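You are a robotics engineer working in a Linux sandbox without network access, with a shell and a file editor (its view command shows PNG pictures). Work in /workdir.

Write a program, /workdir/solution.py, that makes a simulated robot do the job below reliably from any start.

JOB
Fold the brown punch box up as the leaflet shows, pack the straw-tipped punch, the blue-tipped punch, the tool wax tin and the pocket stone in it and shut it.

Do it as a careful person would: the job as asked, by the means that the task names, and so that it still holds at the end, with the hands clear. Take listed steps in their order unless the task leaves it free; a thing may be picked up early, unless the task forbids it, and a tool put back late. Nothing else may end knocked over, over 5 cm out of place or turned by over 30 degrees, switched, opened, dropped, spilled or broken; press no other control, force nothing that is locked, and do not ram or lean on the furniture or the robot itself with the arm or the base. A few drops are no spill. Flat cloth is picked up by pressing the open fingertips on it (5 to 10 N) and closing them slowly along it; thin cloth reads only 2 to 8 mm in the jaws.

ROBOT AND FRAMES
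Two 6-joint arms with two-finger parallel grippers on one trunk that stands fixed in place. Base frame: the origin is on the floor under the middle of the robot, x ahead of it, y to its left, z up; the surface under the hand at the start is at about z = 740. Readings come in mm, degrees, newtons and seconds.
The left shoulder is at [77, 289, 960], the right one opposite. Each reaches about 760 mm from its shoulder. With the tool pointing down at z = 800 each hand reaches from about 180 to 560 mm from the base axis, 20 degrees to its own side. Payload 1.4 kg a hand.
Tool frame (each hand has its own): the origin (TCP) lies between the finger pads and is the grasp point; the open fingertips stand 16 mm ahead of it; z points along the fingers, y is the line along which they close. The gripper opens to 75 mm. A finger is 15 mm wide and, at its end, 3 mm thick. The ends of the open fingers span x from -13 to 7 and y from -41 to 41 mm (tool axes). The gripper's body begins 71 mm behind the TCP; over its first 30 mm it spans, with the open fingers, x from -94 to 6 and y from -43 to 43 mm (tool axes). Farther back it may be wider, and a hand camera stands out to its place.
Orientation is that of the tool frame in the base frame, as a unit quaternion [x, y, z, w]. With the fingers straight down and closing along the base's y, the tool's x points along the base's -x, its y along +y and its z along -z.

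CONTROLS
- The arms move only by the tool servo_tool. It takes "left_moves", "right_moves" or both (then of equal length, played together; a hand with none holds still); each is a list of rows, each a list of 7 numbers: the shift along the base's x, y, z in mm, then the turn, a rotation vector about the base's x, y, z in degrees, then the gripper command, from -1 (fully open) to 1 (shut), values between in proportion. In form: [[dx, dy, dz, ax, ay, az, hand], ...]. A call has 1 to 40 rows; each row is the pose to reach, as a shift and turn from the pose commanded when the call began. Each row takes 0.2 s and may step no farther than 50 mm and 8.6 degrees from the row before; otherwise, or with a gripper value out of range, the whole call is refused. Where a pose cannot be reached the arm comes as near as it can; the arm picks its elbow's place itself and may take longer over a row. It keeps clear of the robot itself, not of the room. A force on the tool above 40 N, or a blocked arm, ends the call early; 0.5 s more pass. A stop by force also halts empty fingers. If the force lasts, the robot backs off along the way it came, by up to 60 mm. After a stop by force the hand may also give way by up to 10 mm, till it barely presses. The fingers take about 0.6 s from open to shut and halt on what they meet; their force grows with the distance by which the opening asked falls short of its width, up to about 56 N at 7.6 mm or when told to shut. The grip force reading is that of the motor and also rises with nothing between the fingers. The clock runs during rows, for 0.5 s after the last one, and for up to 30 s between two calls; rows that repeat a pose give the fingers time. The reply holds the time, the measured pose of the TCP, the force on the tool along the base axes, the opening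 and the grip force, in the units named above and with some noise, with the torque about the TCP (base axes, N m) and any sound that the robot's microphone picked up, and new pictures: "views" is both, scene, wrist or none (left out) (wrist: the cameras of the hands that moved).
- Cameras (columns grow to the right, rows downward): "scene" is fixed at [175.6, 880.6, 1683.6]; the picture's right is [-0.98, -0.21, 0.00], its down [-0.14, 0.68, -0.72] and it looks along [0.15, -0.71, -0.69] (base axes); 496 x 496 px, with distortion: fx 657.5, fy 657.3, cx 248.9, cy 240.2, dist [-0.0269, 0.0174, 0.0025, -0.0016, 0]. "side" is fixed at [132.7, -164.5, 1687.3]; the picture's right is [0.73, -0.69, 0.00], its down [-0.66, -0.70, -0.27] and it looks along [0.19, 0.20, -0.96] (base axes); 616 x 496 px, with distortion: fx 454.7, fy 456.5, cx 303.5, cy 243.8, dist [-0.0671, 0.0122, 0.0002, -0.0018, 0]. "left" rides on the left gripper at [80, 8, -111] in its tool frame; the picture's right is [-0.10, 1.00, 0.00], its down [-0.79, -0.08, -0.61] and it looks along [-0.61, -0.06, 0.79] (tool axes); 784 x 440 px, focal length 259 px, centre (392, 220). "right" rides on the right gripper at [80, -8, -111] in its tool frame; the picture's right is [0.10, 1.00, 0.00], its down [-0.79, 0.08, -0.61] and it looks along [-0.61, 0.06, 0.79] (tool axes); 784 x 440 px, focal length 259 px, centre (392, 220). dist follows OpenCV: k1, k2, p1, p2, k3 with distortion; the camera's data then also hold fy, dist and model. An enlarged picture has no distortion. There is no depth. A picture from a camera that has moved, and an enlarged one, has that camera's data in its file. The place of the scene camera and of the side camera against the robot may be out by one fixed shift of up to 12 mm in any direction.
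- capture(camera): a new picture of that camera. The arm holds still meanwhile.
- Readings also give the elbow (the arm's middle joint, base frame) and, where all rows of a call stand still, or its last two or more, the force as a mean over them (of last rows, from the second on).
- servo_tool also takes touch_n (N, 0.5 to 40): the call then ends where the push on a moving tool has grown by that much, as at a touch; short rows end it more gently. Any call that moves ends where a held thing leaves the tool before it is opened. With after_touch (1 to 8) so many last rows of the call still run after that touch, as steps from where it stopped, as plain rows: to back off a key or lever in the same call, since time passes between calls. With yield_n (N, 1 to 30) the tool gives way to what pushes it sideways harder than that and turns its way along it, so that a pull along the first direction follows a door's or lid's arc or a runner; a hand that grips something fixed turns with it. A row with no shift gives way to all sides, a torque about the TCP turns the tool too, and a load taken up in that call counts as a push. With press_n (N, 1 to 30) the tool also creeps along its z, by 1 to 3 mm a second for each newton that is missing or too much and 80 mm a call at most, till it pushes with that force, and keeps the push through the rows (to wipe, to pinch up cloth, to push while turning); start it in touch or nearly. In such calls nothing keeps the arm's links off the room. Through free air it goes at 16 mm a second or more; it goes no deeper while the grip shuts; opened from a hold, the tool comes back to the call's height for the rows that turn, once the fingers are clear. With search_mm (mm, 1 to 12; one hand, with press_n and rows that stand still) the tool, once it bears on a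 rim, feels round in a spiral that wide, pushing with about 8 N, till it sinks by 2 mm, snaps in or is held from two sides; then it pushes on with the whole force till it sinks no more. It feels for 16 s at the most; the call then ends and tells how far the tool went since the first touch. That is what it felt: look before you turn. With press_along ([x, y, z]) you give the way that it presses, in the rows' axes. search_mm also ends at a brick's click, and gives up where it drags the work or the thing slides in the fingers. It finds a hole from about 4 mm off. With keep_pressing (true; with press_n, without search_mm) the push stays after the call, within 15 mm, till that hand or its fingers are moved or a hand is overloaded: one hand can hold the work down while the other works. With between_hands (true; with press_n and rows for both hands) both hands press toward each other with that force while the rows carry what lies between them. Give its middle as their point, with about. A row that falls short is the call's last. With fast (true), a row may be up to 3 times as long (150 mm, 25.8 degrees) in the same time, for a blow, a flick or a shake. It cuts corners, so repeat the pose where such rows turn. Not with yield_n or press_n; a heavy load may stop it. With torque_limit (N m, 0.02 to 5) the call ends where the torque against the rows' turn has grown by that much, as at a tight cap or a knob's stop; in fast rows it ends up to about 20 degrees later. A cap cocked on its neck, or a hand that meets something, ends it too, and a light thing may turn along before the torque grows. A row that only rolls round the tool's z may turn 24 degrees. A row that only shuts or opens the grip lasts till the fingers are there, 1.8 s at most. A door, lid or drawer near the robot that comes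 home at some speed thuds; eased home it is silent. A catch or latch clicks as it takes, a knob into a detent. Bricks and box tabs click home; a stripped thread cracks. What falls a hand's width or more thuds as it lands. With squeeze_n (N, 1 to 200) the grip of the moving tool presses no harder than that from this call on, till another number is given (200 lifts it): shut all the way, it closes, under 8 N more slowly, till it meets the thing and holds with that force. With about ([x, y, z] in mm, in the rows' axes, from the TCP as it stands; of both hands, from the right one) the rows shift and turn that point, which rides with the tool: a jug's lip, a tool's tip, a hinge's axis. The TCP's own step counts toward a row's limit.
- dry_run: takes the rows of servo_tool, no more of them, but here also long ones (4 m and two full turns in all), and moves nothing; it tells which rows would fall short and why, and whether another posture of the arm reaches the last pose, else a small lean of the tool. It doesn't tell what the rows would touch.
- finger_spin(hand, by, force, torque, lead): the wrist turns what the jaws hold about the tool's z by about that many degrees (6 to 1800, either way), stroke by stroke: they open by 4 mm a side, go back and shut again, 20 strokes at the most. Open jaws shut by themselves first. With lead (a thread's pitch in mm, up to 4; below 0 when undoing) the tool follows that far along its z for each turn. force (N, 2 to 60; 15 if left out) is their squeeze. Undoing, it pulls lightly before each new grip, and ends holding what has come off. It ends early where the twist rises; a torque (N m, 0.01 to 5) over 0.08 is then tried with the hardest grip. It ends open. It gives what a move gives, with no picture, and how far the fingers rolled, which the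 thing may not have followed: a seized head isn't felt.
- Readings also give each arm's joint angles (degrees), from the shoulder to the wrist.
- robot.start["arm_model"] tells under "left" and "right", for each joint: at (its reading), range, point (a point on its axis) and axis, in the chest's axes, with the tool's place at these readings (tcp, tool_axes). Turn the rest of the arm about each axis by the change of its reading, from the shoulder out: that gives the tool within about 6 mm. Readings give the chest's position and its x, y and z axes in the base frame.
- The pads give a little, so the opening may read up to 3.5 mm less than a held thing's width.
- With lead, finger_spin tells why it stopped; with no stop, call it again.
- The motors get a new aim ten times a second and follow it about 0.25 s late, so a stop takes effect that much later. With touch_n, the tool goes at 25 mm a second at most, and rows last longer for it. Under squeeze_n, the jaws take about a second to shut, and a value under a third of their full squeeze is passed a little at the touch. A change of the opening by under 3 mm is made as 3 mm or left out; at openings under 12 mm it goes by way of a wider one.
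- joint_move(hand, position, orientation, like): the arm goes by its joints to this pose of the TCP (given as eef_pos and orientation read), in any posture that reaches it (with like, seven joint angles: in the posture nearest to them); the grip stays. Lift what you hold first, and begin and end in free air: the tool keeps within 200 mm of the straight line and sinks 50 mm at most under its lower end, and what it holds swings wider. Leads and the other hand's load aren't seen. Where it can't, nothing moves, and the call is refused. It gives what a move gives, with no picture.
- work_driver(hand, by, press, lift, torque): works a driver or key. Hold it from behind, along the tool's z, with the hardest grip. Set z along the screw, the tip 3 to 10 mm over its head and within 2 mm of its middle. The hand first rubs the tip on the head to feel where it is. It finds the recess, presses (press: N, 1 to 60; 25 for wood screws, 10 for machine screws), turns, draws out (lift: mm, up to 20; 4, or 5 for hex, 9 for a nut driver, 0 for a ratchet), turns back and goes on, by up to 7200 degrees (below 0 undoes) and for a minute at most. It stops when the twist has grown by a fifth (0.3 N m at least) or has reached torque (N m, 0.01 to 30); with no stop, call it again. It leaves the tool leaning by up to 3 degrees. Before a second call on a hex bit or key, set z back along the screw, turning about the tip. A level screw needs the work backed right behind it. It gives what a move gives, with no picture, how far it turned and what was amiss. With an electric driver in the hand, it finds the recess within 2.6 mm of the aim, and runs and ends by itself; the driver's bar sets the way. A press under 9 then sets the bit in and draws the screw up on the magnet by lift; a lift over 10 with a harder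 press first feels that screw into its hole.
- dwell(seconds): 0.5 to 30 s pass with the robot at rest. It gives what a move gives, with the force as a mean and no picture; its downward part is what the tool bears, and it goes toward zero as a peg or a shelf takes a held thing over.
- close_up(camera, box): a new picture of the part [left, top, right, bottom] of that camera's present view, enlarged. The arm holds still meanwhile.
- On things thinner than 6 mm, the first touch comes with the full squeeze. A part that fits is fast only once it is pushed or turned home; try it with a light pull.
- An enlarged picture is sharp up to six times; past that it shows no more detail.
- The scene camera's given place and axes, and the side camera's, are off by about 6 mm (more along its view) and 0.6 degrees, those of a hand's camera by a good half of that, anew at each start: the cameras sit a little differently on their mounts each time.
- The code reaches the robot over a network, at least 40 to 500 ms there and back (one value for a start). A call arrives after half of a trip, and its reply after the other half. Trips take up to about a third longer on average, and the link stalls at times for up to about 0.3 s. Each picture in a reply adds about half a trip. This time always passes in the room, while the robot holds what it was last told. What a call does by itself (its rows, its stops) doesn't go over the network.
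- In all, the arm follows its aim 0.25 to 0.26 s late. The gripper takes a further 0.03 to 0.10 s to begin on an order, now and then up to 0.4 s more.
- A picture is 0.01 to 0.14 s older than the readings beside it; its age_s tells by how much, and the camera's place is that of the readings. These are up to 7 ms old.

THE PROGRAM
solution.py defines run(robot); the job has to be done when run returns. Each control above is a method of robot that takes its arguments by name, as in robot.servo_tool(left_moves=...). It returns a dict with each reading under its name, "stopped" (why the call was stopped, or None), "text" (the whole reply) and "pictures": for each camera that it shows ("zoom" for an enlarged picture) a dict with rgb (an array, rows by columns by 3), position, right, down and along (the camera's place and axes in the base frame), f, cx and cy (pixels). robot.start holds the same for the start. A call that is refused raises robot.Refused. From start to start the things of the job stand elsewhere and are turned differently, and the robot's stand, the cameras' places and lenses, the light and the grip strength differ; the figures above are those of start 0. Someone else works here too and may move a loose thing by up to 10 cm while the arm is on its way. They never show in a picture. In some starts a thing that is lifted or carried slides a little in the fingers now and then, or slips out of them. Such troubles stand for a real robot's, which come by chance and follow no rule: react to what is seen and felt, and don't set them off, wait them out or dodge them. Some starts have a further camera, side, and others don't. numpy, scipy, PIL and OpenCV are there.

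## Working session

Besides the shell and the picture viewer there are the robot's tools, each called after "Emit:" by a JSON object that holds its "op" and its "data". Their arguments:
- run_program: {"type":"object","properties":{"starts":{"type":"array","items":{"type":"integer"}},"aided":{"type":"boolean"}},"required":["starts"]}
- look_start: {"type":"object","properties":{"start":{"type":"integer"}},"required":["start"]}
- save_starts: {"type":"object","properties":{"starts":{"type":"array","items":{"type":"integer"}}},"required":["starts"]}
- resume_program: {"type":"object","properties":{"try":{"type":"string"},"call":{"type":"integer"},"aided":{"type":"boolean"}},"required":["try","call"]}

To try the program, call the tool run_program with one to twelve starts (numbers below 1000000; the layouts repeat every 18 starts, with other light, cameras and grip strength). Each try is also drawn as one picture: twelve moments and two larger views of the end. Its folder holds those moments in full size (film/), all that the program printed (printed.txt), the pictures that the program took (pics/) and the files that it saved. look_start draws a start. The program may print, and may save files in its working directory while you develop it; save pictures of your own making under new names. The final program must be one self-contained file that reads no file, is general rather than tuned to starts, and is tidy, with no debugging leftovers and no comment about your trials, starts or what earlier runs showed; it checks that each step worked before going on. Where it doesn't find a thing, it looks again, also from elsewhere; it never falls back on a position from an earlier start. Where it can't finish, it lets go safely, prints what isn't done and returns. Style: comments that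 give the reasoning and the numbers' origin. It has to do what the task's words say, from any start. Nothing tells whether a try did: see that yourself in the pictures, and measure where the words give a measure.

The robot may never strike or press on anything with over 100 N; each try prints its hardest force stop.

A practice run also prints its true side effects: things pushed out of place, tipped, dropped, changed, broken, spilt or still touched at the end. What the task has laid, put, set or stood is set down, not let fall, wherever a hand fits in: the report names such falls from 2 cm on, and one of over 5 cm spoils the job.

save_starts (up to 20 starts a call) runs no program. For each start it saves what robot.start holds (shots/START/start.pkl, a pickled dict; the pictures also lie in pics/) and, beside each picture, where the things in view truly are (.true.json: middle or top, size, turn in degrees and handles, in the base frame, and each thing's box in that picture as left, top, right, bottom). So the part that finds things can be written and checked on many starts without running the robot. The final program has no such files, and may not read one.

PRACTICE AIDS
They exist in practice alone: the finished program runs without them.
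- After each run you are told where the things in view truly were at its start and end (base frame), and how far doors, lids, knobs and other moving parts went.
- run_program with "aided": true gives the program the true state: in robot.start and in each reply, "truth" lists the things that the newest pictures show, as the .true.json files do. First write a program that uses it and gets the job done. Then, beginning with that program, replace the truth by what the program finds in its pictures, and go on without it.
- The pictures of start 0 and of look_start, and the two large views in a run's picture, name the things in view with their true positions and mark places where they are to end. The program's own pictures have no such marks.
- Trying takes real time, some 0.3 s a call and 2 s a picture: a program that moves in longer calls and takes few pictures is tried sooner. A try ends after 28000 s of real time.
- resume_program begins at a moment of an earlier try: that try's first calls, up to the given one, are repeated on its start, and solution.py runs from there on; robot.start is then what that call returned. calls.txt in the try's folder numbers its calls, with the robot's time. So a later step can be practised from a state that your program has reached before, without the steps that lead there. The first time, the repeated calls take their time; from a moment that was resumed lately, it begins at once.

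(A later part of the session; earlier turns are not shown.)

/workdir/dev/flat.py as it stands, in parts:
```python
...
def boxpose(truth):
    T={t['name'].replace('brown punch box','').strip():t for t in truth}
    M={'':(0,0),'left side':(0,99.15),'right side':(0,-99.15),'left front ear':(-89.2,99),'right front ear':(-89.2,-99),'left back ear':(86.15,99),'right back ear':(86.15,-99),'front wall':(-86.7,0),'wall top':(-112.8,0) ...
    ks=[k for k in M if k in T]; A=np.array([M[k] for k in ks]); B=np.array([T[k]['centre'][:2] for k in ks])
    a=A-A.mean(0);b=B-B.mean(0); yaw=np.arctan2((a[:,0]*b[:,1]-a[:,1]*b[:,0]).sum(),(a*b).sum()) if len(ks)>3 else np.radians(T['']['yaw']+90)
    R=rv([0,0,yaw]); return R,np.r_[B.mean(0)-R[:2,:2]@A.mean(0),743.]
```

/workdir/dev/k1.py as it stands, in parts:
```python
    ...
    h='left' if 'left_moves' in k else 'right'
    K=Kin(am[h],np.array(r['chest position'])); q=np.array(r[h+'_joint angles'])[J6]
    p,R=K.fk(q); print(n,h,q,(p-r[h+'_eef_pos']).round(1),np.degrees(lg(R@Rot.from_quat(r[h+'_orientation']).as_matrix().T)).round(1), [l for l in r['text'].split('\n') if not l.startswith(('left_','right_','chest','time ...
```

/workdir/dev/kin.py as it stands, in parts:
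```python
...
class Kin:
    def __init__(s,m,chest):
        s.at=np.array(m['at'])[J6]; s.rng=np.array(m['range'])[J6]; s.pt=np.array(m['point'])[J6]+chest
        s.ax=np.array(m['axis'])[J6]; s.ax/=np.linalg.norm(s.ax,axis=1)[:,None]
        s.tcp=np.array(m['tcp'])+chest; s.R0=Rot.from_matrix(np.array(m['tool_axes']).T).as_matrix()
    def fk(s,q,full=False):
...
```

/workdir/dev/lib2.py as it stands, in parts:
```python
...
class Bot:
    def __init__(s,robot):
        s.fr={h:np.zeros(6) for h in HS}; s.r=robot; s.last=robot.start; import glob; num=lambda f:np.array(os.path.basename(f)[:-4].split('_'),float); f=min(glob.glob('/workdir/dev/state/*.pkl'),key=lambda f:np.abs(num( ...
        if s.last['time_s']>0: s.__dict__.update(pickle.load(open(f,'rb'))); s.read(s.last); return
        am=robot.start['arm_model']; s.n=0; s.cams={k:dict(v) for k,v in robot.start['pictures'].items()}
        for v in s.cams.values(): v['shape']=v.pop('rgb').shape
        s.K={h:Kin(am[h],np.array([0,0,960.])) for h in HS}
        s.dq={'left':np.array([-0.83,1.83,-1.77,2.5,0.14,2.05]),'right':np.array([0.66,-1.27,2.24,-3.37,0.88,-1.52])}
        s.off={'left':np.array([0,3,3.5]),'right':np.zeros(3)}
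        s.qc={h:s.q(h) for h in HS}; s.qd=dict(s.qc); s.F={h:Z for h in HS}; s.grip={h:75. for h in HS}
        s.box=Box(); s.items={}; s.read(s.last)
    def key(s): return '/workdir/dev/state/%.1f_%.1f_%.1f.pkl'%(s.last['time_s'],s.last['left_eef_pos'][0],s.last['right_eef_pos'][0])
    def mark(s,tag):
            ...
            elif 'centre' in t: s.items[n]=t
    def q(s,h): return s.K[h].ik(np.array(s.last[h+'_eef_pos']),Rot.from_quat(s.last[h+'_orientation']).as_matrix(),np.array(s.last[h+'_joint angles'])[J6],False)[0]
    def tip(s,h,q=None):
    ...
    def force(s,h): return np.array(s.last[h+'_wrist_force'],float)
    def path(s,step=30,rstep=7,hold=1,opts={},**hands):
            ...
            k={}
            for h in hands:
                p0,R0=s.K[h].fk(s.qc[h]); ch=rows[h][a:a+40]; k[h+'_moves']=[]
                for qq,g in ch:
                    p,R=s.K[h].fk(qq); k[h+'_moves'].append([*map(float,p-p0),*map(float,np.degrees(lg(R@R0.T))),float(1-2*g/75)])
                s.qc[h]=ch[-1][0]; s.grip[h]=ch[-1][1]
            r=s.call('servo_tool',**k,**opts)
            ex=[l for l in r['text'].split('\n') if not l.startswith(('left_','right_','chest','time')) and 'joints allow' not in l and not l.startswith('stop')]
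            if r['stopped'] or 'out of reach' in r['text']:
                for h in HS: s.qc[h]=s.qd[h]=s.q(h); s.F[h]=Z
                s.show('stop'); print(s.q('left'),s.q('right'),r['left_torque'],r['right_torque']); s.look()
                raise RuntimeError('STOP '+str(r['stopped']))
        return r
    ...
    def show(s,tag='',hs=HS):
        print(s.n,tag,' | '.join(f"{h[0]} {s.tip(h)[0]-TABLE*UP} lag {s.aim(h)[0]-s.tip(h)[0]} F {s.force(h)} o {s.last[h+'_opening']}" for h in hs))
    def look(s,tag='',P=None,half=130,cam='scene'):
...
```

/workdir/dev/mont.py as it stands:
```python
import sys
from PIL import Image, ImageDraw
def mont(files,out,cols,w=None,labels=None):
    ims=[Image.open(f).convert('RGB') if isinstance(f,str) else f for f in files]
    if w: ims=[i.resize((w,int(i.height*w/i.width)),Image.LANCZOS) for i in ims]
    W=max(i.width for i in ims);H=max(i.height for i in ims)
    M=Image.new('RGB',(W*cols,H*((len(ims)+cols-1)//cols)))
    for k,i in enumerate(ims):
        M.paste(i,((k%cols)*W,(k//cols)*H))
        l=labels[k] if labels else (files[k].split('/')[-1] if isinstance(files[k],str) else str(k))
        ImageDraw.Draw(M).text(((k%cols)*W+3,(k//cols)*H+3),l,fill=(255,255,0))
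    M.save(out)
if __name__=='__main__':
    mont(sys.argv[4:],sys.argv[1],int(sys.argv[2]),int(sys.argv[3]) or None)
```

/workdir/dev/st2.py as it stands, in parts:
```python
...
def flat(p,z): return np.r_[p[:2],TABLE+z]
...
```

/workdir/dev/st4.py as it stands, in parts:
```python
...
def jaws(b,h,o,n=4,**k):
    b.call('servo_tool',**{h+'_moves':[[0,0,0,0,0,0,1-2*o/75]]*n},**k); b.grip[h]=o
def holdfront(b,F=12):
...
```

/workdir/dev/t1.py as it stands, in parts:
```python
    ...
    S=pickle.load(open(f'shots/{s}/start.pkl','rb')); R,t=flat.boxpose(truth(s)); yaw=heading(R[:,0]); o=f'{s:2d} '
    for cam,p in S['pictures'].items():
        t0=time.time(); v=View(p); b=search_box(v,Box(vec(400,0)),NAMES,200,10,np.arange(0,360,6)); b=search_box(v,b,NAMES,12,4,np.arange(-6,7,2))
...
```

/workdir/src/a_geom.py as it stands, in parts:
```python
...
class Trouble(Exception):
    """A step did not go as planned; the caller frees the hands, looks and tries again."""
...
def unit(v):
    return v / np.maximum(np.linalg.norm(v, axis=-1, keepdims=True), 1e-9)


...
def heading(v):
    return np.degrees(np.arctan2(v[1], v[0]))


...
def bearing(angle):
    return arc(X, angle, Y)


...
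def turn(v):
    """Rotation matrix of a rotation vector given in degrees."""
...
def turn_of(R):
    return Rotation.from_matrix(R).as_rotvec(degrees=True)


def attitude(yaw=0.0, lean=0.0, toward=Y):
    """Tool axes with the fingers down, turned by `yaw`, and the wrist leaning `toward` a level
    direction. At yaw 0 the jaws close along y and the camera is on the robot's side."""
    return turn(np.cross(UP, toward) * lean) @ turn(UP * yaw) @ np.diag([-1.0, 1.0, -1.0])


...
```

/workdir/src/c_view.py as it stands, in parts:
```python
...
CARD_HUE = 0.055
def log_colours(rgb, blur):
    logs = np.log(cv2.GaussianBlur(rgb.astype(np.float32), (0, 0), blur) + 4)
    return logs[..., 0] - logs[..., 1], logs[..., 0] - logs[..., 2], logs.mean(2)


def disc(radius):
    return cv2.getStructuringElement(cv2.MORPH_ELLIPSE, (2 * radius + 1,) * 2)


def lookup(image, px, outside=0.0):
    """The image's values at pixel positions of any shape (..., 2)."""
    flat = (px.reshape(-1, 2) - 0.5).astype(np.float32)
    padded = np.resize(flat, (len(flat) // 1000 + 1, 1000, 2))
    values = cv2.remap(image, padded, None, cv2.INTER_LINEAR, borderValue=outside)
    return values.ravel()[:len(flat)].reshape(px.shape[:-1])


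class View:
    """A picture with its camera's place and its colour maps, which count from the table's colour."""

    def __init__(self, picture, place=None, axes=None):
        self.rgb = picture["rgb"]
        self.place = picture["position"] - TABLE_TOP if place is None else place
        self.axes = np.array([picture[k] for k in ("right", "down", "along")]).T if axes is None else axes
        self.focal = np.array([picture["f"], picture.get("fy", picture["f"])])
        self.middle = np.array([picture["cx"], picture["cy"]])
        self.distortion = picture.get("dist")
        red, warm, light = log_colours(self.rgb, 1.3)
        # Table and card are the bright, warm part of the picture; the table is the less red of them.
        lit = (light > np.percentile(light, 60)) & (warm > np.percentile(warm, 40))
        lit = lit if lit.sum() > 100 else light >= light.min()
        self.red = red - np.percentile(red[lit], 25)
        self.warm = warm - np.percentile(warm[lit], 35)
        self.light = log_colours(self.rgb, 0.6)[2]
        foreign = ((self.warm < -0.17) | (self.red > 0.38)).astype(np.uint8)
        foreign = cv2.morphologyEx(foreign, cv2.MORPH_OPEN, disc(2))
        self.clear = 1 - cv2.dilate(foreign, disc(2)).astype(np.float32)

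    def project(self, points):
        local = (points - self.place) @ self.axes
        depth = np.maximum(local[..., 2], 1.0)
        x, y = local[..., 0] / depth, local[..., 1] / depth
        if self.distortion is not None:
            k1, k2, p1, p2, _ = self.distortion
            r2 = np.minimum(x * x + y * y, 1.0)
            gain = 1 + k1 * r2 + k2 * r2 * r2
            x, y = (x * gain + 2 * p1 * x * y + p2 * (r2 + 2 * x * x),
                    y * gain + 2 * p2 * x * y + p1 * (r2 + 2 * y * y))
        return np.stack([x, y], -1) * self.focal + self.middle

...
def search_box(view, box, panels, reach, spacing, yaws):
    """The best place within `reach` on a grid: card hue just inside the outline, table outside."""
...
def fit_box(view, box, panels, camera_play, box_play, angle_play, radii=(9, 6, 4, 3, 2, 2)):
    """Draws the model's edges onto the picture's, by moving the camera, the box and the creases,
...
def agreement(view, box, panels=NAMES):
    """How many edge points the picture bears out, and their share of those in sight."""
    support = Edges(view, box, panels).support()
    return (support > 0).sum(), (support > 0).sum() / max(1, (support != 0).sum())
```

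View /workdir/dev/m1.png

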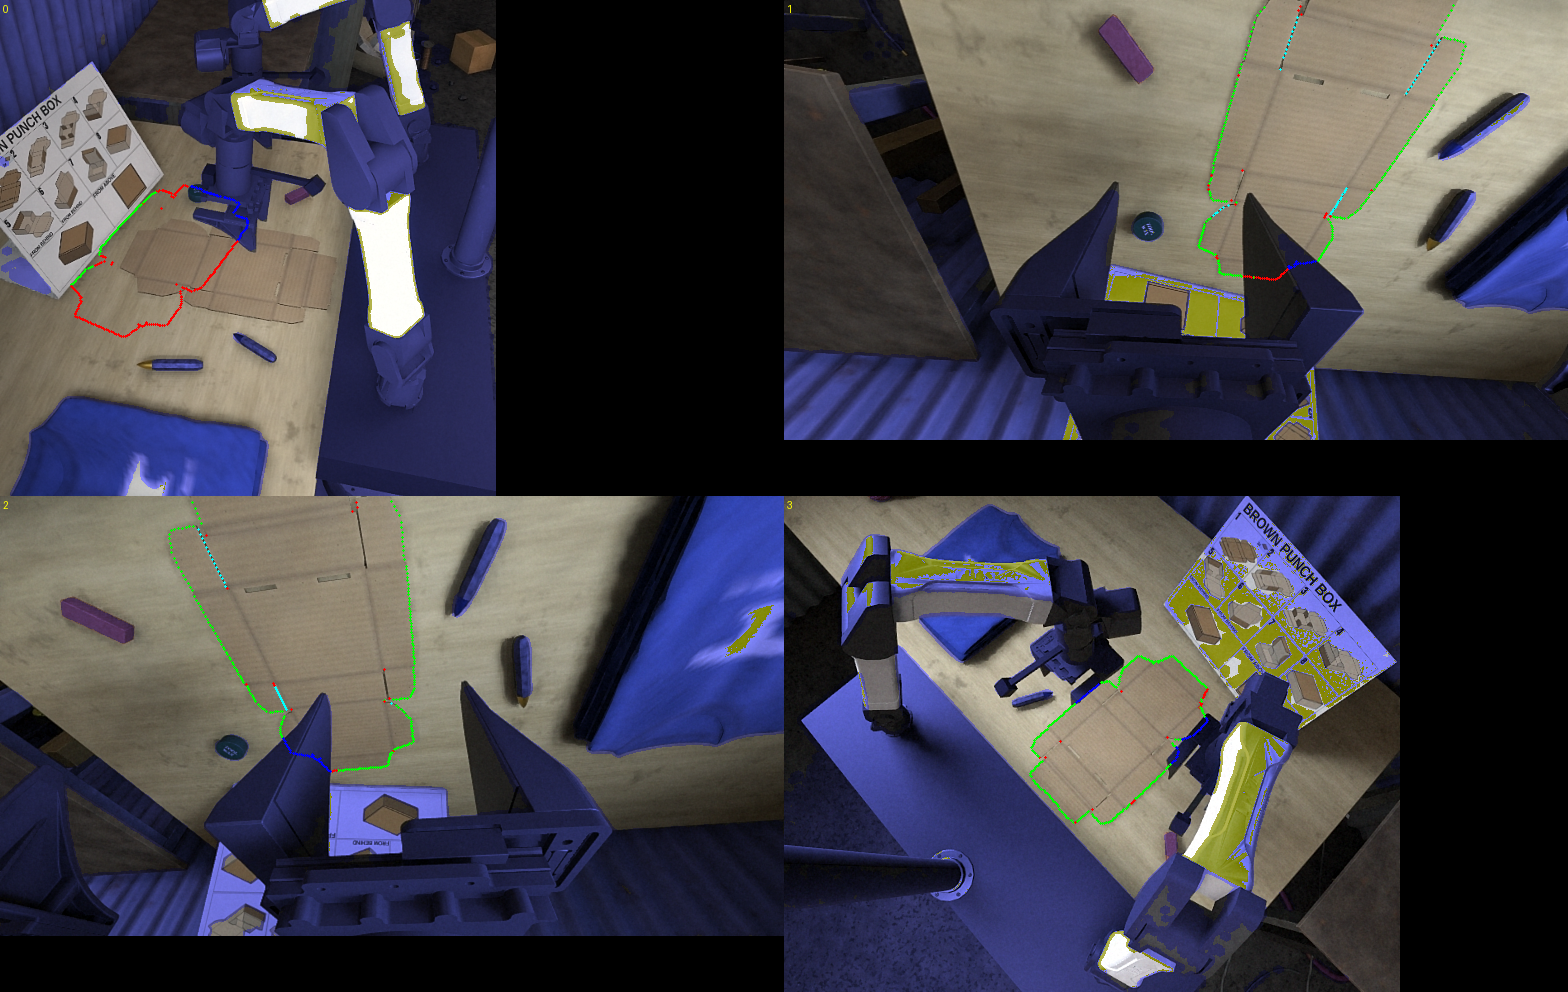

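```bash
cd /workdir/src; python3 - <<'E'
s=open('c_view.py').read()
old=s[s.index("    def __init__(self, picture, place=None, axes=None):"):s.index("    def project(self, points):")]
new='''    def __init__(self, picture, table=None):
        self.rgb = picture["rgb"]
        self.place = picture["position"] - TABLE_TOP
        self.axes = np.array([picture[k] for k in ("right", "down", "along")]).T
        self.focal = np.array([picture["f"], picture.get("fy", picture["f"])])
        self.middle = np.array([picture["cx"], picture["cy"]])
        self.distortion = picture.get("dist")
        colours = log_colours(self.rgb, 1.3)
        self.table = self.table_colour(colours) if table is None else table
        self.red, self.warm = colours[0] - self.table[0], colours[1] - self.table[1]
        self.light = log_colours(self.rgb, 0.6)[2]
        self.shade = colours[2] - np.percentile(colours[2], 85)
        # Card in deep shadow turns redder, so what is dark without being red is not card.
        foreign = (self.warm < -0.17) | (self.red > 0.38) | ((self.shade < -1) & (self.red < CARD_HUE))
        foreign = cv2.morphologyEx(foreign.astype(np.uint8), cv2.MORPH_OPEN, disc(2))
        self.clear = 1 - cv2.dilate(foreign, disc(2)).astype(np.float32)

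    def table_colour(self, colours):
        """Most of the work area is table or card, both bright and warm; the table is the less red."""
        area = np.array([(x, y, 0.0) for x in range(270, 600, 6) for y in range(-360, 300, 6)])
        red, warm, light = (lookup(c, self.project(area), np.nan) for c in colours)
        bright = light > np.nanpercentile(light, 80) - 0.5
        wood = bright & (warm > np.percentile(warm[bright], 70) - 0.17)
        return np.percentile(red[wood], 30), np.percentile(warm[wood], 30)

'''
open('c_view.py','w').write(s.replace(old,new))
E
cat > d_rig.py <<'E'
from c_view import *
# ----------------------------------------------------------------------------------------------
# The arms. Their joints are soft springs, so a wanted force is asked for by aiming past the
# contact, and the lag that friction causes is added to each joint's aim in advance.
# ----------------------------------------------------------------------------------------------
TIP = vec(0.5, 0, 16)                                    # the fingertips' middle, tool frame
JOINTS = [0, 1, 3, 4, 5, 6]                              # the third of the seven listed is rigid
STIFFNESS = np.array([80, 80, 80, 10, 10, 10.0])         # N m a radian, from pressing on the table
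FRICTION = np.array([0.13, 0.31, 0.2, 0.32, 0.23, 0.2])  # degrees of lag, from moves in free air
FULL_OPENING = 75.0


class Aim:
    """A waypoint: fingertip, tool axes, opening and the force to exert. None keeps a value."""

    def __init__(self, tip=None, axes=None, opening=None, force=None):
        self.tip, self.axes, self.opening, self.force = tip, axes, opening, force

    def after(self, earlier):
        return Aim(*(old if new is None else new for new, old in zip(vars(self).values(), vars(earlier).values())))


class Arm:
    def __init__(self, hand, start):
        model = start["arm_model"][hand]
        chest = np.array(start["chest position"]) - TABLE_TOP
        self.hand = hand
        self.zero = np.array(model["at"])[JOINTS]
        self.limits = np.array(model["range"])[JOINTS].T
        self.points = np.array(model["point"])[JOINTS] + chest
        self.axes = unit(np.array(model["axis"])[JOINTS])
        self.tcp = np.array(model["tcp"]) + chest
        self.tool = Rotation.from_matrix(np.array(model["tool_axes"]).T).as_matrix()
        self.errors = np.zeros(16)
        self.sliding = np.zeros(6)
        self.read(start)
        camera = View(start["pictures"][hand])
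        tcp, R = self.chain(self.joints)[:2]
        self.mount = R.T @ (camera.place - tcp), R.T @ camera.axes
        self.anchor()

    def chain(self, q):
        """TCP, tool axes, Jacobian (mm and radians a radian) and joint places at these angles."""
        R, t, axes, points = np.eye(3), ZERO, [], []
        for axis, point, angle in zip(self.axes, self.points, q - self.zero):
            axes.append(R @ axis)
            points.append(R @ point + t)
            step = turn(axis * angle)
            t, R = t + R @ (point - step @ point), R @ step
        tcp, axes, points = R @ self.tcp + t, np.array(axes), np.array(points)
        return tcp, R @ self.tool, np.vstack([np.cross(axes, tcp - points).T, axes.T]), points

    def solve(self, tcp, R, q):
        """Joint angles near q for this pose, and whether they reach it."""
        weights = np.repeat([1.0, 200.0], 3)
        for _ in range(40):
            here, axes, J, _ = self.chain(q)
            miss = np.r_[tcp - here, np.radians(turn_of(R @ axes.T))] * weights
            if abs(miss).max() < 0.05:
                break
            J = J * weights[:, None]
            step = np.linalg.solve(J.T @ J + 30 * np.eye(6), J.T @ miss)
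            q = q + np.degrees(step) * min(1, 0.5 / abs(step).max())
        return q, np.linalg.norm(miss) < 1

    def weight_torques(self, q):
        """N m at each joint from the arm's own weight, with rough masses for its links."""
        tcp, R, J, p = self.chain(q)
        masses = [(1, (p[1] + p[2]) / 2, 1.5), (2, (p[2] + p[3]) / 2, 1.0), (3, p[4], 0.5), (4, p[5], 0.4),
                  (5, tcp + R @ vec(-42, 0, -95), 0.6)]
        moments = [sum((c - p[i]) * kg for link, c, kg in masses if link >= i) for i in range(6)]
        return (np.cross(moments, -9.81e-3 * UP) * J[3:].T).sum(1)

    def misreading(self, q, errors=None):
        """True minus read joint angles: six offsets, and four joints' give under the arm's weight."""
        errors = self.errors if errors is None else errors
        return errors[:6] + np.r_[0, errors[6:10], 0] * self.weight_torques(q)

    def camera(self, q, errors=None):
        """The hand camera's true place and axes. The last six errors are those of its mount."""
        errors = self.errors if errors is None else errors
        tcp, R = self.chain(q + self.misreading(q, errors))[:2]
        return tcp + R @ (self.mount[0] + errors[10:13]), R @ turn(errors[13:]) @ self.mount[1]

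    def read(self, reply):
        R = Rotation.from_quat(reply[self.hand + "_orientation"]).as_matrix()
        seed = np.array(reply[self.hand + "_joint angles"])[JOINTS]
        self.joints = self.solve(np.array(reply[self.hand + "_eef_pos"]) - TABLE_TOP, R, seed)[0]
        self.opening = reply[self.hand + "_opening"]

    @property
    def pose(self):
        tcp, R = self.chain(self.joints + self.misreading(self.joints))[:2]
        return tcp + R @ TIP, R

    @property
    def tip(self):
        return self.pose[0]

    def anchor(self, opening=None):
        """Counts further moves from where the arm now rests, which cancels sag and drift."""
        self.planned = self.joints + self.misreading(self.joints)
        self.commanded = self.joints + FRICTION * self.sliding
        self.aim = Aim(*self.pose, self.opening if opening is None else opening, ZERO)

    def azimuth(self, p):
        """The heading of p from the arm's upright first axis. The wrist rolls 118 to each side of it."""
        return heading(p - self.points[0])

    def posture(self, tip, R, seed):
        """True joint angles for a fingertip pose, or None. Where the arm is too short or its
        wrist near its stop, the hand leans toward the shoulder as little as will do."""
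        for _ in range(30):
            q, reached = self.solve(tip - R @ TIP, R, seed)
            read = q - self.misreading(q)
            if reached and read[3] < 84.5:
                return q if ((self.limits[0] + 2 < read) & (read < self.limits[1] - 2)).all() else None
            lean = max(0.3, (read[3] - 84.3) * 0.4) if reached else 3
            R = turn(np.cross(bearing(self.azimuth(tip)), UP) * lean) @ R
        return None

    def command(self, q, force):
        """The joint angles to ask for so that the arm comes to q and pushes with this force."""
        _, R, J, _ = self.chain(q)
        torques = J.T @ np.r_[force, np.cross(R @ TIP, force)] / 1000
        return q - self.misreading(q) + np.degrees(torques / STIFFNESS)


class Rig:
    """Both arms and the cameras."""

    def __init__(self, robot):
        self.robot = robot
        self.arms = {hand: Arm(hand, robot.start) for hand in HANDS}
        self.table_colours = {name: View(p).table for name, p in robot.start["pictures"].items()}
        self.clicks = 0

    def call(self, control, **arguments):
        try:
            reply = getattr(self.robot, control)(**arguments)
        except self.robot.Refused as refusal:
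            raise Trouble(f"{control} was refused: {refusal}") from None
        if "left_eef_pos" in reply:
            for arm in self.arms.values():
                arm.read(reply)
        self.clicks += sum(line.count("click") for line in reply["text"].splitlines() if line.startswith("heard"))
        if reply["stopped"] or "out of reach" in reply["text"]:
            # After a stop the robot counts from where both hands have got to.
            for arm in self.arms.values():
                arm.sliding = np.zeros(6)
                arm.anchor(arm.aim.opening)
            raise Trouble(reply["stopped"] or "a pose was out of reach")
        return reply

    def plan(self, paths, pace):
        """Rows of (joint command, opening) for each hand, and the state that they end in."""
        rows = {hand: [] for hand in paths}
        state = {hand: (self.arms[hand].aim, self.arms[hand].planned, self.arms[hand].sliding) for hand in paths}
        for i in range(max(map(len, paths.values()))):
            legs = {hand: (state[hand][0], path[min(i, len(path) - 1)].after(state[hand][0]))
                    for hand, path in paths.items()}
            count = int(np.ceil(max(max(np.linalg.norm(b.tip - a.tip) / pace,
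                                        np.linalg.norm(turn_of(b.axes @ a.axes.T)) / 7,
                                        np.linalg.norm(b.force - a.force) / 2.5,
                                        abs(b.opening - a.opening) / 25, 1) for a, b in legs.values())))
            for hand, (a, b) in legs.items():
                arm, (_, q, sliding) = self.arms[hand], state[hand]
                for s in np.arange(1, count + 1) / count:
                    R = turn(turn_of(b.axes @ a.axes.T) * s) @ a.axes
                    previous, q = q, arm.posture(a.tip + (b.tip - a.tip) * s, R, q)
                    if q is None:
                        raise Trouble(f"the {hand} hand cannot reach {b.tip.round()}")
                    sliding = np.clip(sliding + (q - previous) / 0.15, -1, 1)
                    command = arm.command(q, a.force + (b.force - a.force) * s) + FRICTION * sliding
                    rows[hand].append(np.r_[command, a.opening + (b.opening - a.opening) * s])
                state[hand] = b, q, sliding
        return rows, state

    def move(self, paths, pace=30, hold=1):
        """Moves the hands together through their waypoints, at `pace` mm a row."""
        rows, state = self.plan(paths, pace)
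        table = np.array([[np.r_[self.arms[hand].commanded, self.arms[hand].aim.opening]] + rows[hand]
                          for hand in paths]).swapaxes(0, 1)
        steps = []
        for before, row in zip(table, table[1:]):
            # A row may step 50 mm and 8.6 degrees; longer ones are split.
            poses = [(self.arms[hand].chain(a[:6]), self.arms[hand].chain(b[:6])) for hand, a, b in zip(paths, before, row)]
            size = max(max(np.linalg.norm(b[0] - a[0]) / 45, np.linalg.norm(turn_of(b[1] @ a[1].T)) / 8) for a, b in poses)
            steps += list(np.linspace(before, row, int(size) + 2)[1:])
        steps += [steps[-1]] * hold
        for first in range(0, len(steps), 40):
            moves = {}
            for k, hand in enumerate(paths):
                arm, part = self.arms[hand], [step[k] for step in steps[first:first + 40]]
                origin, axes = arm.chain(arm.commanded)[:2]
                moves[hand + "_moves"] = [
                    np.r_[tcp - origin, turn_of(R @ axes.T), np.clip(1 - 2 * row[6] / FULL_OPENING, -1, 1)].tolist()
                    for row in part for tcp, R in [arm.chain(row[:6])[:2]]]
                arm.commanded, arm.aim.opening = part[-1][:6], part[-1][6]
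            self.call("servo_tool", **moves)
        for hand in paths:
            self.arms[hand].aim, self.arms[hand].planned, self.arms[hand].sliding = state[hand]

    def go(self, hand, *path, **options):
        self.move({hand: path}, **options)

    def settle(self, *hands):
        """In free air: closes the gap between where the fingertips are and where they should be."""
        wanted = {hand: self.arms[hand].aim for hand in hands}
        for attempt in range(3):
            for hand in hands:
                self.arms[hand].anchor(wanted[hand].opening)
            if attempt == 2 or all(np.linalg.norm(wanted[h].tip - self.arms[h].tip) < 1.5 for h in hands):
                break
            self.move({hand: [wanted[hand]] for hand in hands})

    def jaws(self, hand, opening, squeeze=200, rows=4):
        """Works the fingers alone: on card, closing them during a move can pass for a slip."""
        self.arms[hand].aim.opening = opening
        row = [0.0] * 6 + [1 - 2 * opening / FULL_OPENING]
        self.call("servo_tool", **{hand + "_moves": [row] * rows}, squeeze_n=squeeze)
        return self.arms[hand].opening

    def view(self, camera, picture=None):
        picture = picture or self.call("capture", camera=camera)["pictures"][camera]
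        view = View(picture, self.table_colours[camera])
        if camera in HANDS:
            view.place, view.axes = self.arms[camera].camera(self.arms[camera].joints)
        return view


E
cd /workdir; python3 dev/t1.py 1 | sed 's/| right[^|]*| left[^|]*//; s/| left[^|]*| right[^|]*//' 
cat > solution.py <<'E'
import sys; sys.path.insert(0,'/workdir/src')
from d_rig import *
import pickle
def run(robot):
    rig=Rig(robot); log=[]; rng=np.random.default_rng(0)
    T={t['name']:t for t in robot.start['truth']}; c=np.array(T['brown punch box']['centre'])*[1,1,0]; sh=(c-vec(380,0))*.5
    P=[(330,130,110,0,0),(420,20,90,0,35),(340,220,70,0,50),(400,30,110,-70,15),(360,230,110,55,10),(330,-10,120,-30,10),(450,230,80,-20,10),(380,130,70,0,52),
       (300,140,70,-50,25),(450,-30,80,-40,30),(400,250,130,0,30),(380,-20,70,0,0),(330,240,70,30,0),(440,130,100,30,25)]
    order=[0,2,1,4,3,6,5,7,8,10,9,12,11,13]
    for i,j in zip(range(14),order):
        paths={}
        for h,k,s in (('left',i,1),('right',j,-1)):
            x,y,z,yaw,lean=P[k]; p=vec(x,y*s,z)+sh; p[0]=max(p[0],310); paths[h]=[Aim(p,attitude(yaw*s,lean,Y*s))]
        try: rig.move(paths,hold=2)
        except Trouble as e: print(i,e); continue
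        for h in HANDS:
            r=rig.call('capture',camera=h); log.append((h,rig.arms[h].joints,r['pictures'][h],r['truth'],rig.arms[h].sliding))
    pickle.dump((robot.start,log),open('cal.pkl','wb'))
E
```

```text
 0 | scene [8.7 5.3] -0.3 n312 0.92 | side [-12.6  -5.7] 0.2 n230 0.90  3.3
 1 | scene [ 1.7 -6.1] -0.6 n247 0.95 | side [2.6 0.8] -0.3 n236 0.93  3.8
 2 | scene [-9.8 11.1] -0.4 n270 0.94 | side [-0.3 -8.4] 0.0 n233 0.95  3.2
 3 | scene [6.5 2.5] -0.2 n278 0.94 | side [-2.4  3.9] -0.3 n233 0.94  3.8
 4 | scene [ -7.8 -20. ] 0.7 n239 0.91 | side [-7.8 -2.5] 0.0 n216 0.91  5.1
 5 | scene [-3.2 11. ] 0.7 n300 0.94 | side [-4.6  1.7] 0.4 n303 0.95  4.8
 6 | scene [-11.8  12.8] 0.2 n148 0.90 | side [ 5.3 -0.9] 0.3 n256 0.96  2.6
 7 | scene [  1.4 -11.6] 0.5 n313 0.97 | side [-0.2 -5.6] 0.2 n265 0.95  2.5
 8 | scene [ 9.4 22.2] 0.2 n297 0.94 | side [ 6.5 -8.3] -0.1 n291 0.96  2.9
 9 | scene [-16.9  -3.9] 0.1 n224 0.97 | side [-0.9  3.7] 0.2 n143 0.91  2.7
10 | scene [ 9.6 -9.5] 0.3 n331 0.95 | side [2.4 2.2] 0.1 n238 0.94  2.7
11 | scene [ 9.6 -0.8] -0.2 n305 0.92 | side [-1.5 -2.7] -0.3 n295 0.92  2.3
12 | scene [5.3 5. ] 0.1 n305 0.95 | side [-10.2  -5.2] -0.3 n296 0.96  2.3
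13 | scene [ 3.9 -3.8] -0.3 n269 0.94 | side [-5.7 -5.4] 0.3 n138 0.92  2.2
14 | scene [-17.5  -6.4] 0.2 n350 0.96 | side [ 4.2 -0.5] 0.1 n199 0.95  2.5
15 | scene [ 3.3 -5.5] -0.3 n207 0.93 | side [ 5.9 12.1] -0.1 n222 0.94  2.3
16 | scene [-8.5  4.9] -0.4 n217 0.93 | side [7.5 1.8] -0.3 n280 0.95  2.3
17 | scene [ -4.6 -13.5] -0.3 n220 0.94 | side [-3.6  3.9] 0.0 n172 0.92  2.5
```

Emit:
{"op": "run_program", "data": {"starts": [13,5,12], "aided": true}}

```text
start 13: the program ran to its end; ended at 47 s after 42 calls; force stops 0; side effects: none; picture: runs/059_start13/film.png
truly, at the start (base frame, mm): brown punch box middle [360.0, -50.0, 741.0], turned -93.0 degrees; straw-tipped punch middle [471.0, 128.0, 749.0], turned -31.0 degrees; brown punch box inside top [361.0, -50.0, 743.0], turned -93.0 degrees; blue-tipped punch middle [395.0, 243.0, 748.0], turned -146.0 degrees; tool wax tin middle [406.0, -231.0, 749.0], turned -53.0 degrees; pocket stone middle [499.0, -212.0, 748.0], turned -100.0 degrees; brown punch box right side middle [354.0, -149.0, 741.0], turned to -0.0 degrees (shut 90.0, open 0.0); brown punch box left front ear middle [276.0, 54.0, 741.0], turned to -0.0 degrees (shut 90.0, open 0.0); brown punch box left side middle [365.0, 49.0, 741.0], turned to -0.0 degrees (shut 90.0, open 0.0); brown punch box right back ear middle [440.0, -154.0, 741.0], turned to 0.0 degrees (shut 90.0, open 0.0); brown punch box right front ear middle [265.0, -144.0, 741.0], turned to -0.0 degrees (shut 90.0, open 0.0); brown punch box left back ear middle [451.0, 44.0, 741.0], turned to 0.0 degrees (shut 90.0, open 0.0); brown punch box front wall middle [273.0, -45.0, 741.0], turned to -0.0 degrees (shut 90.0, open 0.0); brown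 punch box back wall middle [446.0, -55.0, 741.0], turned to -0.0 degrees (shut 90.0, open 0.0); brown punch box wall top middle [247.0, -44.0, 741.0], turned to -0.0 degrees (shut 90.0, open 0.0); brown punch box inner wall middle [222.0, -42.0, 741.0], turned to -0.0 degrees (shut 90.0, open 0.0)
truly, at the end (base frame, mm): brown punch box middle [360.0, -50.0, 741.0], turned -93.0 degrees; straw-tipped punch middle [471.0, 128.0, 749.0], turned -31.0 degrees; brown punch box inside top [361.0, -50.0, 743.0], turned -93.0 degrees; blue-tipped punch middle [395.0, 243.0, 748.0], turned -146.0 degrees; tool wax tin middle [406.0, -231.0, 749.0], turned -53.0 degrees; pocket stone middle [499.0, -212.0, 748.0], turned -100.0 degrees; brown punch box right back ear middle [440.0, -154.0, 741.0], turned to 0.0 degrees (shut 90.0, open 0.0); brown punch box right side middle [354.0, -149.0, 741.0], turned to -0.0 degrees (shut 90.0, open 0.0); brown punch box left back ear middle [451.0, 44.0, 741.0], turned to 0.0 degrees (shut 90.0, open 0.0); brown punch box right lid wing middle [525.0, -148.0, 741.0], turned to 0.0 degrees (shut 90.0, open 0.0); brown punch box left side middle [365.0, 49.0, 741.0], turned to -0.0 degrees (shut 90.0, open 0.0); brown punch box back wall middle [446.0, -55.0, 741.0], turned to -0.0 degrees (shut 90.0, open 0.0); brown punch box left lid wing middle [535.0, 29.0, 741.0], turned to 0.0 degrees (shut 90.0, open 0.0); brown punch box lid middle [528.0, -59.0, 741.0], turned to -0.0 degrees (shut 90.0, open 0.0); brown punch box right front ear middle [265.0, -144.0, 741.0], turned to -0.0 degrees (shut 90.0, open 0.0); brown punch box left front ear middle [276.0, 54.0, 741.0], turned to -0.0 degrees (shut 90.0, open 0.0)
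truly, parts that move: brown punch box right side turns from 90 (shut) to 0 (open) degrees: -0 at the start, -0 to -0 on the way, -0 at the end; brown punch box left front ear turns from 90 (shut) to 0 (open) degrees: -0 at the start, -0 to -0 on the way, -0 at the end; brown punch box left side turns from 90 (shut) to 0 (open) degrees: -0 at the start, -0 to -0 on the way, -0 at the end; brown punch box right back ear turns from 90 (shut) to 0 (open) degrees: 0 at the start, 0 to 0 on the way, 0 at the end; brown punch box right front ear turns from 90 (shut) to 0 (open) degrees: -0 at the start, -0 to -0 on the way, -0 at the end; brown punch box left back ear turns from 90 (shut) to 0 (open) degrees: 0 at the start, 0 to 0 on the way, 0 at the end; brown punch box front wall turns from 90 (shut) to 0 (open) degrees: -0 at the start, -0 to -0 on the way, -0 at the end; brown punch box back wall turns from 90 (shut) to 0 (open) degrees: -0 at the start, -0 to -0 on the way, -0 at the end

start 5: the program ran to its end; ended at 47 s after 42 calls; force stops 0; side effects: none; picture: runs/059_start5/film.png
truly, at the start (base frame, mm): brown punch box middle [508.0, -148.0, 741.0], turned 55.0 degrees; straw-tipped punch middle [411.0, 84.0, 749.0], turned 12.0 degrees; brown punch box inside top [506.0, -147.0, 743.0], turned 55.0 degrees; blue-tipped punch middle [547.0, 95.0, 748.0], turned -145.0 degrees; tool wax tin middle [525.0, -419.0, 749.0], turned 170.0 degrees; pocket stone middle [440.0, -368.0, 748.0], turned 64.0 degrees; folded blue t-shirt middle [540.0, 458.0, 769.0], turned -89.0 degrees; folded blue t-shirt middle [536.0, 448.0, 749.0], turned -91.0 degrees; brown punch box right lid wing middle [418.0, 22.0, 741.0], turned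 to 0.0 degrees (shut 90.0, open 0.0)
truly, at the end (base frame, mm): brown punch box middle [508.0, -148.0, 741.0], turned 55.0 degrees; straw-tipped punch middle [411.0, 84.0, 749.0], turned 12.0 degrees; brown punch box inside top [506.0, -147.0, 743.0], turned 55.0 degrees; blue-tipped punch middle [547.0, 95.0, 748.0], turned -145.0 degrees; tool wax tin middle [525.0, -419.0, 749.0], turned 170.0 degrees; pocket stone middle [440.0, -368.0, 748.0], turned 64.0 degrees; brown punch box left side middle [451.0, -230.0, 741.0], turned to -0.0 degrees (shut 90.0, open 0.0); brown punch box left front ear middle [525.0, -280.0, 741.0], turned to -0.0 degrees (shut 90.0, open 0.0); brown punch box front wall middle [579.0, -198.0, 741.0], turned to -0.0 degrees (shut 90.0, open 0.0); brown punch box right back ear middle [494.0, -18.0, 741.0], turned to 0.0 degrees (shut 90.0, open 0.0); brown punch box right lid wing middle [418.0, 22.0, 741.0], turned to 0.0 degrees (shut 90.0, open 0.0); brown punch box wall top middle [600.0, -212.0, 741.0], turned to -0.0 degrees (shut 90.0, open 0.0); brown punch box inner wall middle [621.0, -227.0, 741.0], turned to 0.0 degrees (shut 90.0, open 0.0); brown punch box left back ear middle [381.0, -180.0, 741.0], turned to 0.0 degrees (shut 90.0, open 0.0); brown punch box back wall middle [437.0, -99.0, 741.0], turned to -0.0 degrees (shut 90.0, open 0.0); brown punch box right side middle [564.0, -67.0, 741.0], turned to -0.0 degrees (shut 90.0, open 0.0)
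truly, parts that move: brown punch box right lid wing turns from 90 (shut) to 0 (open) degrees: 0 at the start, 0 to 0 on the way, 0 at the end; brown punch box left back ear turns from 90 (shut) to 0 (open) degrees: 0 at the start, 0 to 0 on the way, 0 at the end; brown punch box left side turns from 90 (shut) to 0 (open) degrees: -0 at the start, -0 to -0 on the way, -0 at the end; brown punch box left lid wing turns from 90 (shut) to 0 (open) degrees: 0 at the start, 0 to 0 on the way, 0 at the end; brown punch box back wall turns from 90 (shut) to 0 (open) degrees: -0 at the start, -0 to -0 on the way, -0 at the end; brown punch box lid flap turns from 90 (shut) to 0 (open) degrees: 0 at the start, 0 to 0 on the way, 0 at the end; brown punch box lid turns from 90 (shut) to 0 (open) degrees: -0 at the start, -0 to -0 on the way, -0 at the end; brown punch box right back ear turns from 90 (shut) to 0 (open) degrees: 0 at the start, 0 to 0 on the way, 0 at the end

start 12: the program ran to its end; ended at 58 s after 42 calls; force stops 0; side effects: none; picture: runs/059_start12/film.png
truly, at the start (base frame, mm): brown punch box middle [435.0, 44.0, 741.0], turned -120.0 degrees; straw-tipped punch middle [377.0, 244.0, 749.0], turned -98.0 degrees; brown punch box inside top [437.0, 44.0, 743.0], turned -120.0 degrees; blue-tipped punch middle [513.0, 215.0, 748.0], turned -127.0 degrees; tool wax tin middle [560.0, -234.0, 749.0], turned -25.0 degrees; pocket stone middle [476.0, -237.0, 748.0], turned 93.0 degrees; folded blue t-shirt middle [490.0, 558.0, 769.0], turned -89.0 degrees; folded blue t-shirt middle [486.0, 548.0, 749.0], turned -91.0 degrees; brown punch box left front ear middle [408.0, 175.0, 741.0], turned to -0.0 degrees (shut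 90.0, open 0.0); brown punch box inner wall middle [316.0, 114.0, 741.0], turned to 0.0 degrees (shut 90.0, open 0.0)
truly, at the end (base frame, mm): brown punch box middle [435.0, 44.0, 741.0], turned -120.0 degrees; straw-tipped punch middle [377.0, 244.0, 749.0], turned -98.0 degrees; brown punch box inside top [437.0, 44.0, 743.0], turned -120.0 degrees; blue-tipped punch middle [513.0, 215.0, 748.0], turned -127.0 degrees; tool wax tin middle [560.0, -234.0, 749.0], turned -25.0 degrees; pocket stone middle [476.0, -237.0, 748.0], turned 93.0 degrees; brown punch box right back ear middle [460.0, -84.0, 741.0], turned to 0.0 degrees (shut 90.0, open 0.0); brown punch box left side middle [485.0, 130.0, 741.0], turned to -0.0 degrees (shut 90.0, open 0.0); brown punch box right lid wing middle [539.0, -118.0, 741.0], turned to 0.0 degrees (shut 90.0, open 0.0); brown punch box left front ear middle [408.0, 175.0, 741.0], turned to -0.0 degrees (shut 90.0, open 0.0); brown punch box right side middle [386.0, -41.0, 741.0], turned to -0.0 degrees (shut 90.0, open 0.0); brown punch box left back ear middle [560.0, 87.0, 741.0], turned to 0.0 degrees (shut 90.0, open 0.0); brown punch box back wall middle [510.0, 1.0, 741.0], turned to -0.0 degrees (shut 90.0, open 0.0); brown punch box front wall middle [360.0, 88.0, 741.0], turned to -0.0 degrees (shut 90.0, open 0.0); brown punch box lid middle [581.0, -40.0, 741.0], turned to -0.0 degrees (shut 90.0, open 0.0); brown punch box wall top middle [338.0, 101.0, 741.0], turned to -0.0 degrees (shut 90.0, open 0.0)
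truly, parts that move: brown punch box left front ear turns from 90 (shut) to 0 (open) degrees: -0 at the start, -0 to -0 on the way, -0 at the end; brown punch box inner wall turns from 90 (shut) to 0 (open) degrees: 0 at the start, 0 to 0 on the way, 0 at the end; brown punch box wall top turns from 90 (shut) to 0 (open) degrees: -0 at the start, -0 to -0 on the way, -0 at the end; brown punch box front wall turns from 90 (shut) to 0 (open) degrees: -0 at the start, -0 to -0 on the way, -0 at the end; brown punch box right side turns from 90 (shut) to 0 (open) degrees: -0 at the start, -0 to -0 on the way, -0 at the end; brown punch box right back ear turns from 90 (shut) to 0 (open) degrees: 0 at the start, 0 to 0 on the way, 0 at the end; brown punch box right front ear turns from 90 (shut) to 0 (open) degrees: -0 at the start, -0 to -0 on the way, -0 at the end; brown punch box left side turns from 90 (shut) to 0 (open) degrees: -0 at the start, -0 to -0 on the way, -0 at the end
```

```bash
cd /workdir; cat > dev/t2.py <<'E'
import sys; sys.path[:0]=['/workdir/src','/workdir/dev']
from t1 import *
from d_rig import *
import flat,os
class FR:
    def __init__(s,st): s.start=st
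def load(run):
    st,log=pickle.load(open(f'runs/{run}/cal.pkl','rb')); rig=Rig(FR(st))
    if os.path.exists(f'runs/{run}/fits.pkl'): return rig,*pickle.load(open(f'runs/{run}/fits.pkl','rb')),log
    T=list({t['name']:t for l in log for t in l[3] if 'centre' in t}.values()); R,t=flat.boxpose(T); B=Box(t,heading(R[:,0])); out=[]
    for h,q,pic,_,sl in log:
        a=rig.arms[h]; a.joints=q; v=rig.view(h,pic); b=search_box(v,B,NAMES,70,7,np.arange(-9,10,3)); b,I=fit_box(v,b,NAMES,(12,4),(0,0),{}); b,I=fit_box(v,b,NAMES,(12,4),(0,0),{},radii=(3,2,2)); n,sh=agreement(v,b)
        Rb=turn(UP*b.yaw); print(h,n,round(sh,2),end='; ')
        if n>80 and sh>.65: out.append((h,q,(v.place-b.centre)@Rb,Rb.T@v.axes,I,Rb,sl))
    pickle.dump((B,out),open(f'runs/{run}/fits.pkl','wb')); return rig,B,out,log
def resid(rig,o,E,pose):
    h,q,place,axes,I,Rb0,sl=o; a=rig.arms[h]; c=vec(pose[0],pose[1],1.5); Rb=turn(UP*pose[2]); p,A=a.camera(q,E[h])
    R=Rb@axes@A.T; tip=a.chain(q+a.misreading(q,E[h]))[0]; r=np.r_[c+Rb@place+R@(tip-p)-tip,turn_of(R)]
    M=np.eye(6); d=tip-c; M[:3,3:]=np.radians(np.array([np.cross(e,d) for e in np.eye(3)]).T)
    return r,M@np.linalg.inv(I+np.eye(6)*1e-4)@M.T
def solve(rig,B,obs,sag=.3,sag0=np.zeros(4),fixbox=False):
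    pr=np.r_[[2.5]*6,[sag]*4,[2.5]*3,[.3]*3]; m=np.r_[np.zeros(6),sag0,np.zeros(6)]; z0=np.r_[m,m,B.centre[:2],B.yaw]
    un=lambda z:({'left':z[:16],'right':z[16:32]},z[32:])
    W=[np.linalg.cholesky(np.linalg.inv(resid(rig,o,*un(z0))[1]+np.diag([.6]*3+[.15]*3)**2)).T for o in obs]
    def f(z): return np.r_[np.ravel([w@resid(rig,o,*un(z))[0] for o,w in zip(obs,W)]),(z[:32]-z0[:32])/np.tile(pr,2),(z[32:]-z0[32:])*(3 if fixbox else 0)]
    s=least_squares(f,z0,loss='soft_l1'); return un(s.x)
if __name__=='__main__':
  np.set_printoptions(precision=2)
  for run in sys.argv[1:]:
    rig,B,obs,log=load(run); print()
    for sag in (1e-3,.3):
        E,pose=solve(rig,B,obs,sag); r=np.array([resid(rig,o,E,pose)[0] for o in obs])
        print(run,sag,'box err',pose-np.r_[B.centre[:2],B.yaw],'rms',r.std(0),len(obs))
        for h in HANDS: print('   ',h,E[h])
    print('meas sd',np.median([np.sqrt(np.diag(resid(rig,o,E,pose)[1])) for o in obs],0))
E
python3 dev/t2.py 059_start13 059_start5 059_start12
```

```text
left 273 0.98; right 252 0.93; left 177 0.93; right 308 0.9; left 271 0.85; right 181 0.84; left 267 0.94; right 167 0.93; left 107 0.95; right 198 0.89; left 216 0.95; right 245 0.96; left 197 0.91; right 213 0.84; left 240 0.87; right 228 0.92; left 206 0.9; right 266 0.93; left 199 0.89; right 234 0.92; left 201 0.94; right 125 0.89; left 148 0.95; right 160 0.89; left 128 0.95; right 177 0.95; left 187 0.94; right 170 0.86; 
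059_start13 0.001 box err [-2.02  7.24  1.69] rms [1.08 1.19 1.45 0.33 0.17 0.15] 28
    left [-2.03  0.31  0.04  2.35 -0.04  2.47  0.    0.    0.   -0.    2.81  1.34 -0.08 -0.2  -0.37 -0.06]
    right [ 1.66 -0.18  0.32 -2.33  0.41 -2.28  0.    0.    0.   -0.    2.25  0.83  2.79 -0.3  -0.19 -0.05]
059_start13 0.3 box err [-3.44  6.78  1.7 ] rms [0.66 1.   1.34 0.31 0.2  0.13] 28
    left [-1.84 -0.27 -0.02  1.87 -0.04  2.69  0.02  0.15  0.27  0.03  2.17  1.5  -0.46 -0.27 -0.31 -0.07]
    right [ 1.8  -1.68  0.47 -3.13  0.46 -2.11  0.09  0.21  0.21  0.    0.72  0.18  1.81 -0.28  0.01 -0.03]
meas sd [0.81 0.62 0.82 0.22 0.15 0.12]
left 244 0.96; right 219 0.78; left 222 0.9; right 277 0.8; left 262 0.87; right 135 0.78; left 68 0.22; right 164 0.85; left 111 0.97; right 208 0.92; left 209 0.94; right 246 0.9; left 234 0.96; right 231 0.88; left 286 0.91; right 221 0.87; left 222 0.89; right 295 0.91; left 55 0.2; right 249 0.87; left 226 0.94; right 142 0.88; left 95 0.36; right 143 0.83; left 132 0.97; right 242 0.92; left 136 0.59; right 169 0.9; 
059_start5 0.001 box err [-0.39 13.66  1.94] rms [4.53 1.89 3.87 0.46 1.01 0.18] 24
    left [-1.87  1.48 -2.05  5.08  0.27 -2.92  0.    0.    0.    0.    1.02 -0.7   5.76 -0.13 -0.3   0.05]
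    right [ 1.4  -0.05 -0.   -1.48 -0.56 -1.79  0.    0.    0.   -0.    2.4   0.44  3.77 -0.43 -0.27 -0.04]
059_start5 0.3 box err [-1.67 12.33  1.85] rms [4.41 1.67 3.8  0.42 0.98 0.17] 24
    left [-1.82  0.72 -1.58  5.    0.08 -2.96  0.04 -0.08  0.65  0.34  0.99 -0.99  7.78 -0.23 -0.29  0.06]
    right [ 1.37 -1.75  0.5  -2.3  -0.48 -1.71  0.09  0.15  0.36 -0.09  1.73 -0.19  2.78 -0.5  -0.14 -0.02]
meas sd [0.55 0.56 0.62 0.18 0.15 0.12]
left 304 0.98; right 273 0.95; left 220 0.97; right 313 0.86; left 306 0.92; right 220 0.94; left 223 0.86; right 158 0.98; left 117 0.76; right 270 0.97; left 252 0.95; right 278 0.96; left 176 0.78; right 268 0.95; left 274 0.94; right 246 0.91; left 285 0.95; right 209 0.89; left 195 0.92; right 261 0.91; left 242 0.95; right 144 0.96; left 145 0.92; right 132 0.95; left 106 0.68; right 164 0.95; left 196 0.94; right 193 0.96; 
059_start12 0.001 box err [-3.77  0.23 -0.54] rms [5.34 2.58 5.06 0.37 0.51 0.23] 28
    left [-0.73  0.12  0.45 -0.98 -2.09 -1.53  0.    0.    0.   -0.    3.37 -2.23 -2.06 -0.03  0.07  0.08]
    right [-1.37  0.74 -0.27  1.71 -1.54  3.7   0.    0.    0.   -0.   -4.86  2.6   4.31 -0.24 -0.06 -0.02]
059_start12 0.3 box err [-5.36  0.43 -0.49] rms [5.26 2.34 5.09 0.38 0.42 0.23] 28
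    left [-0.53 -0.97  0.51 -1.9  -1.95 -1.26  0.03  0.26  0.66 -0.04  2.21 -1.14 -2.89  0.08  0.09  0.06]
    right [-1.19 -0.19 -0.56  1.1  -1.54  3.85  0.04  0.21  0.87 -0.2  -5.49  2.05  4.22 -0.16 -0.05 -0.01]
meas sd [0.63 0.47 0.56 0.15 0.14 0.11]
```

```bash
cd /workdir; cat > dev/t3.py <<'E'
from t2 import *
np.set_printoptions(precision=2)
for run in sys.argv[1:]:
    rig,B,obs,log=load(run); E,pose=solve(rig,B,obs,.3); out=[]
    for h in HANDS: rig.arms[h].errors=E[h]
    for h,q,pic,_,sl in log:
        a=rig.arms[h]; a.joints=q; v=rig.view(h,pic); b=Box(vec(*pose[:2]),pose[2]); b,I=fit_box(v,b,NAMES,(5,1.5),(0,0),{}); b,I=fit_box(v,b,NAMES,(12,4),(0,0),{},radii=(3,2,2)); n,sh=agreement(v,b)
        Rb=turn(UP*b.yaw)
        if n>80 and sh>.75: out.append((h,q,(v.place-b.centre)@Rb,Rb.T@v.axes,I,Rb,sl))
    pickle.dump((B,out),open(f'runs/{run}/fits.pkl','wb')); obs=out
    for sag,fb in ((1e-3,0),(.5,0),(1e-3,1),(.5,1)):
        E,pose=solve(rig,B,obs,sag,fixbox=fb); r=np.array([resid(rig,o,E,pose)[0] for o in obs])
        print(run,sag,fb,'box err',pose-np.r_[B.centre[:2],B.yaw],'rms',r.std(0),len(obs))
        if fb and sag>.1:
            for h in HANDS: print('   ',h,E[h])
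E
python3 dev/t3.py 059_start13 059_start5 059_start12
```

```text
Still running in the background as job /tmp/bash_jobs.1000/d2e2234cd0c3 (pid 5209).
```

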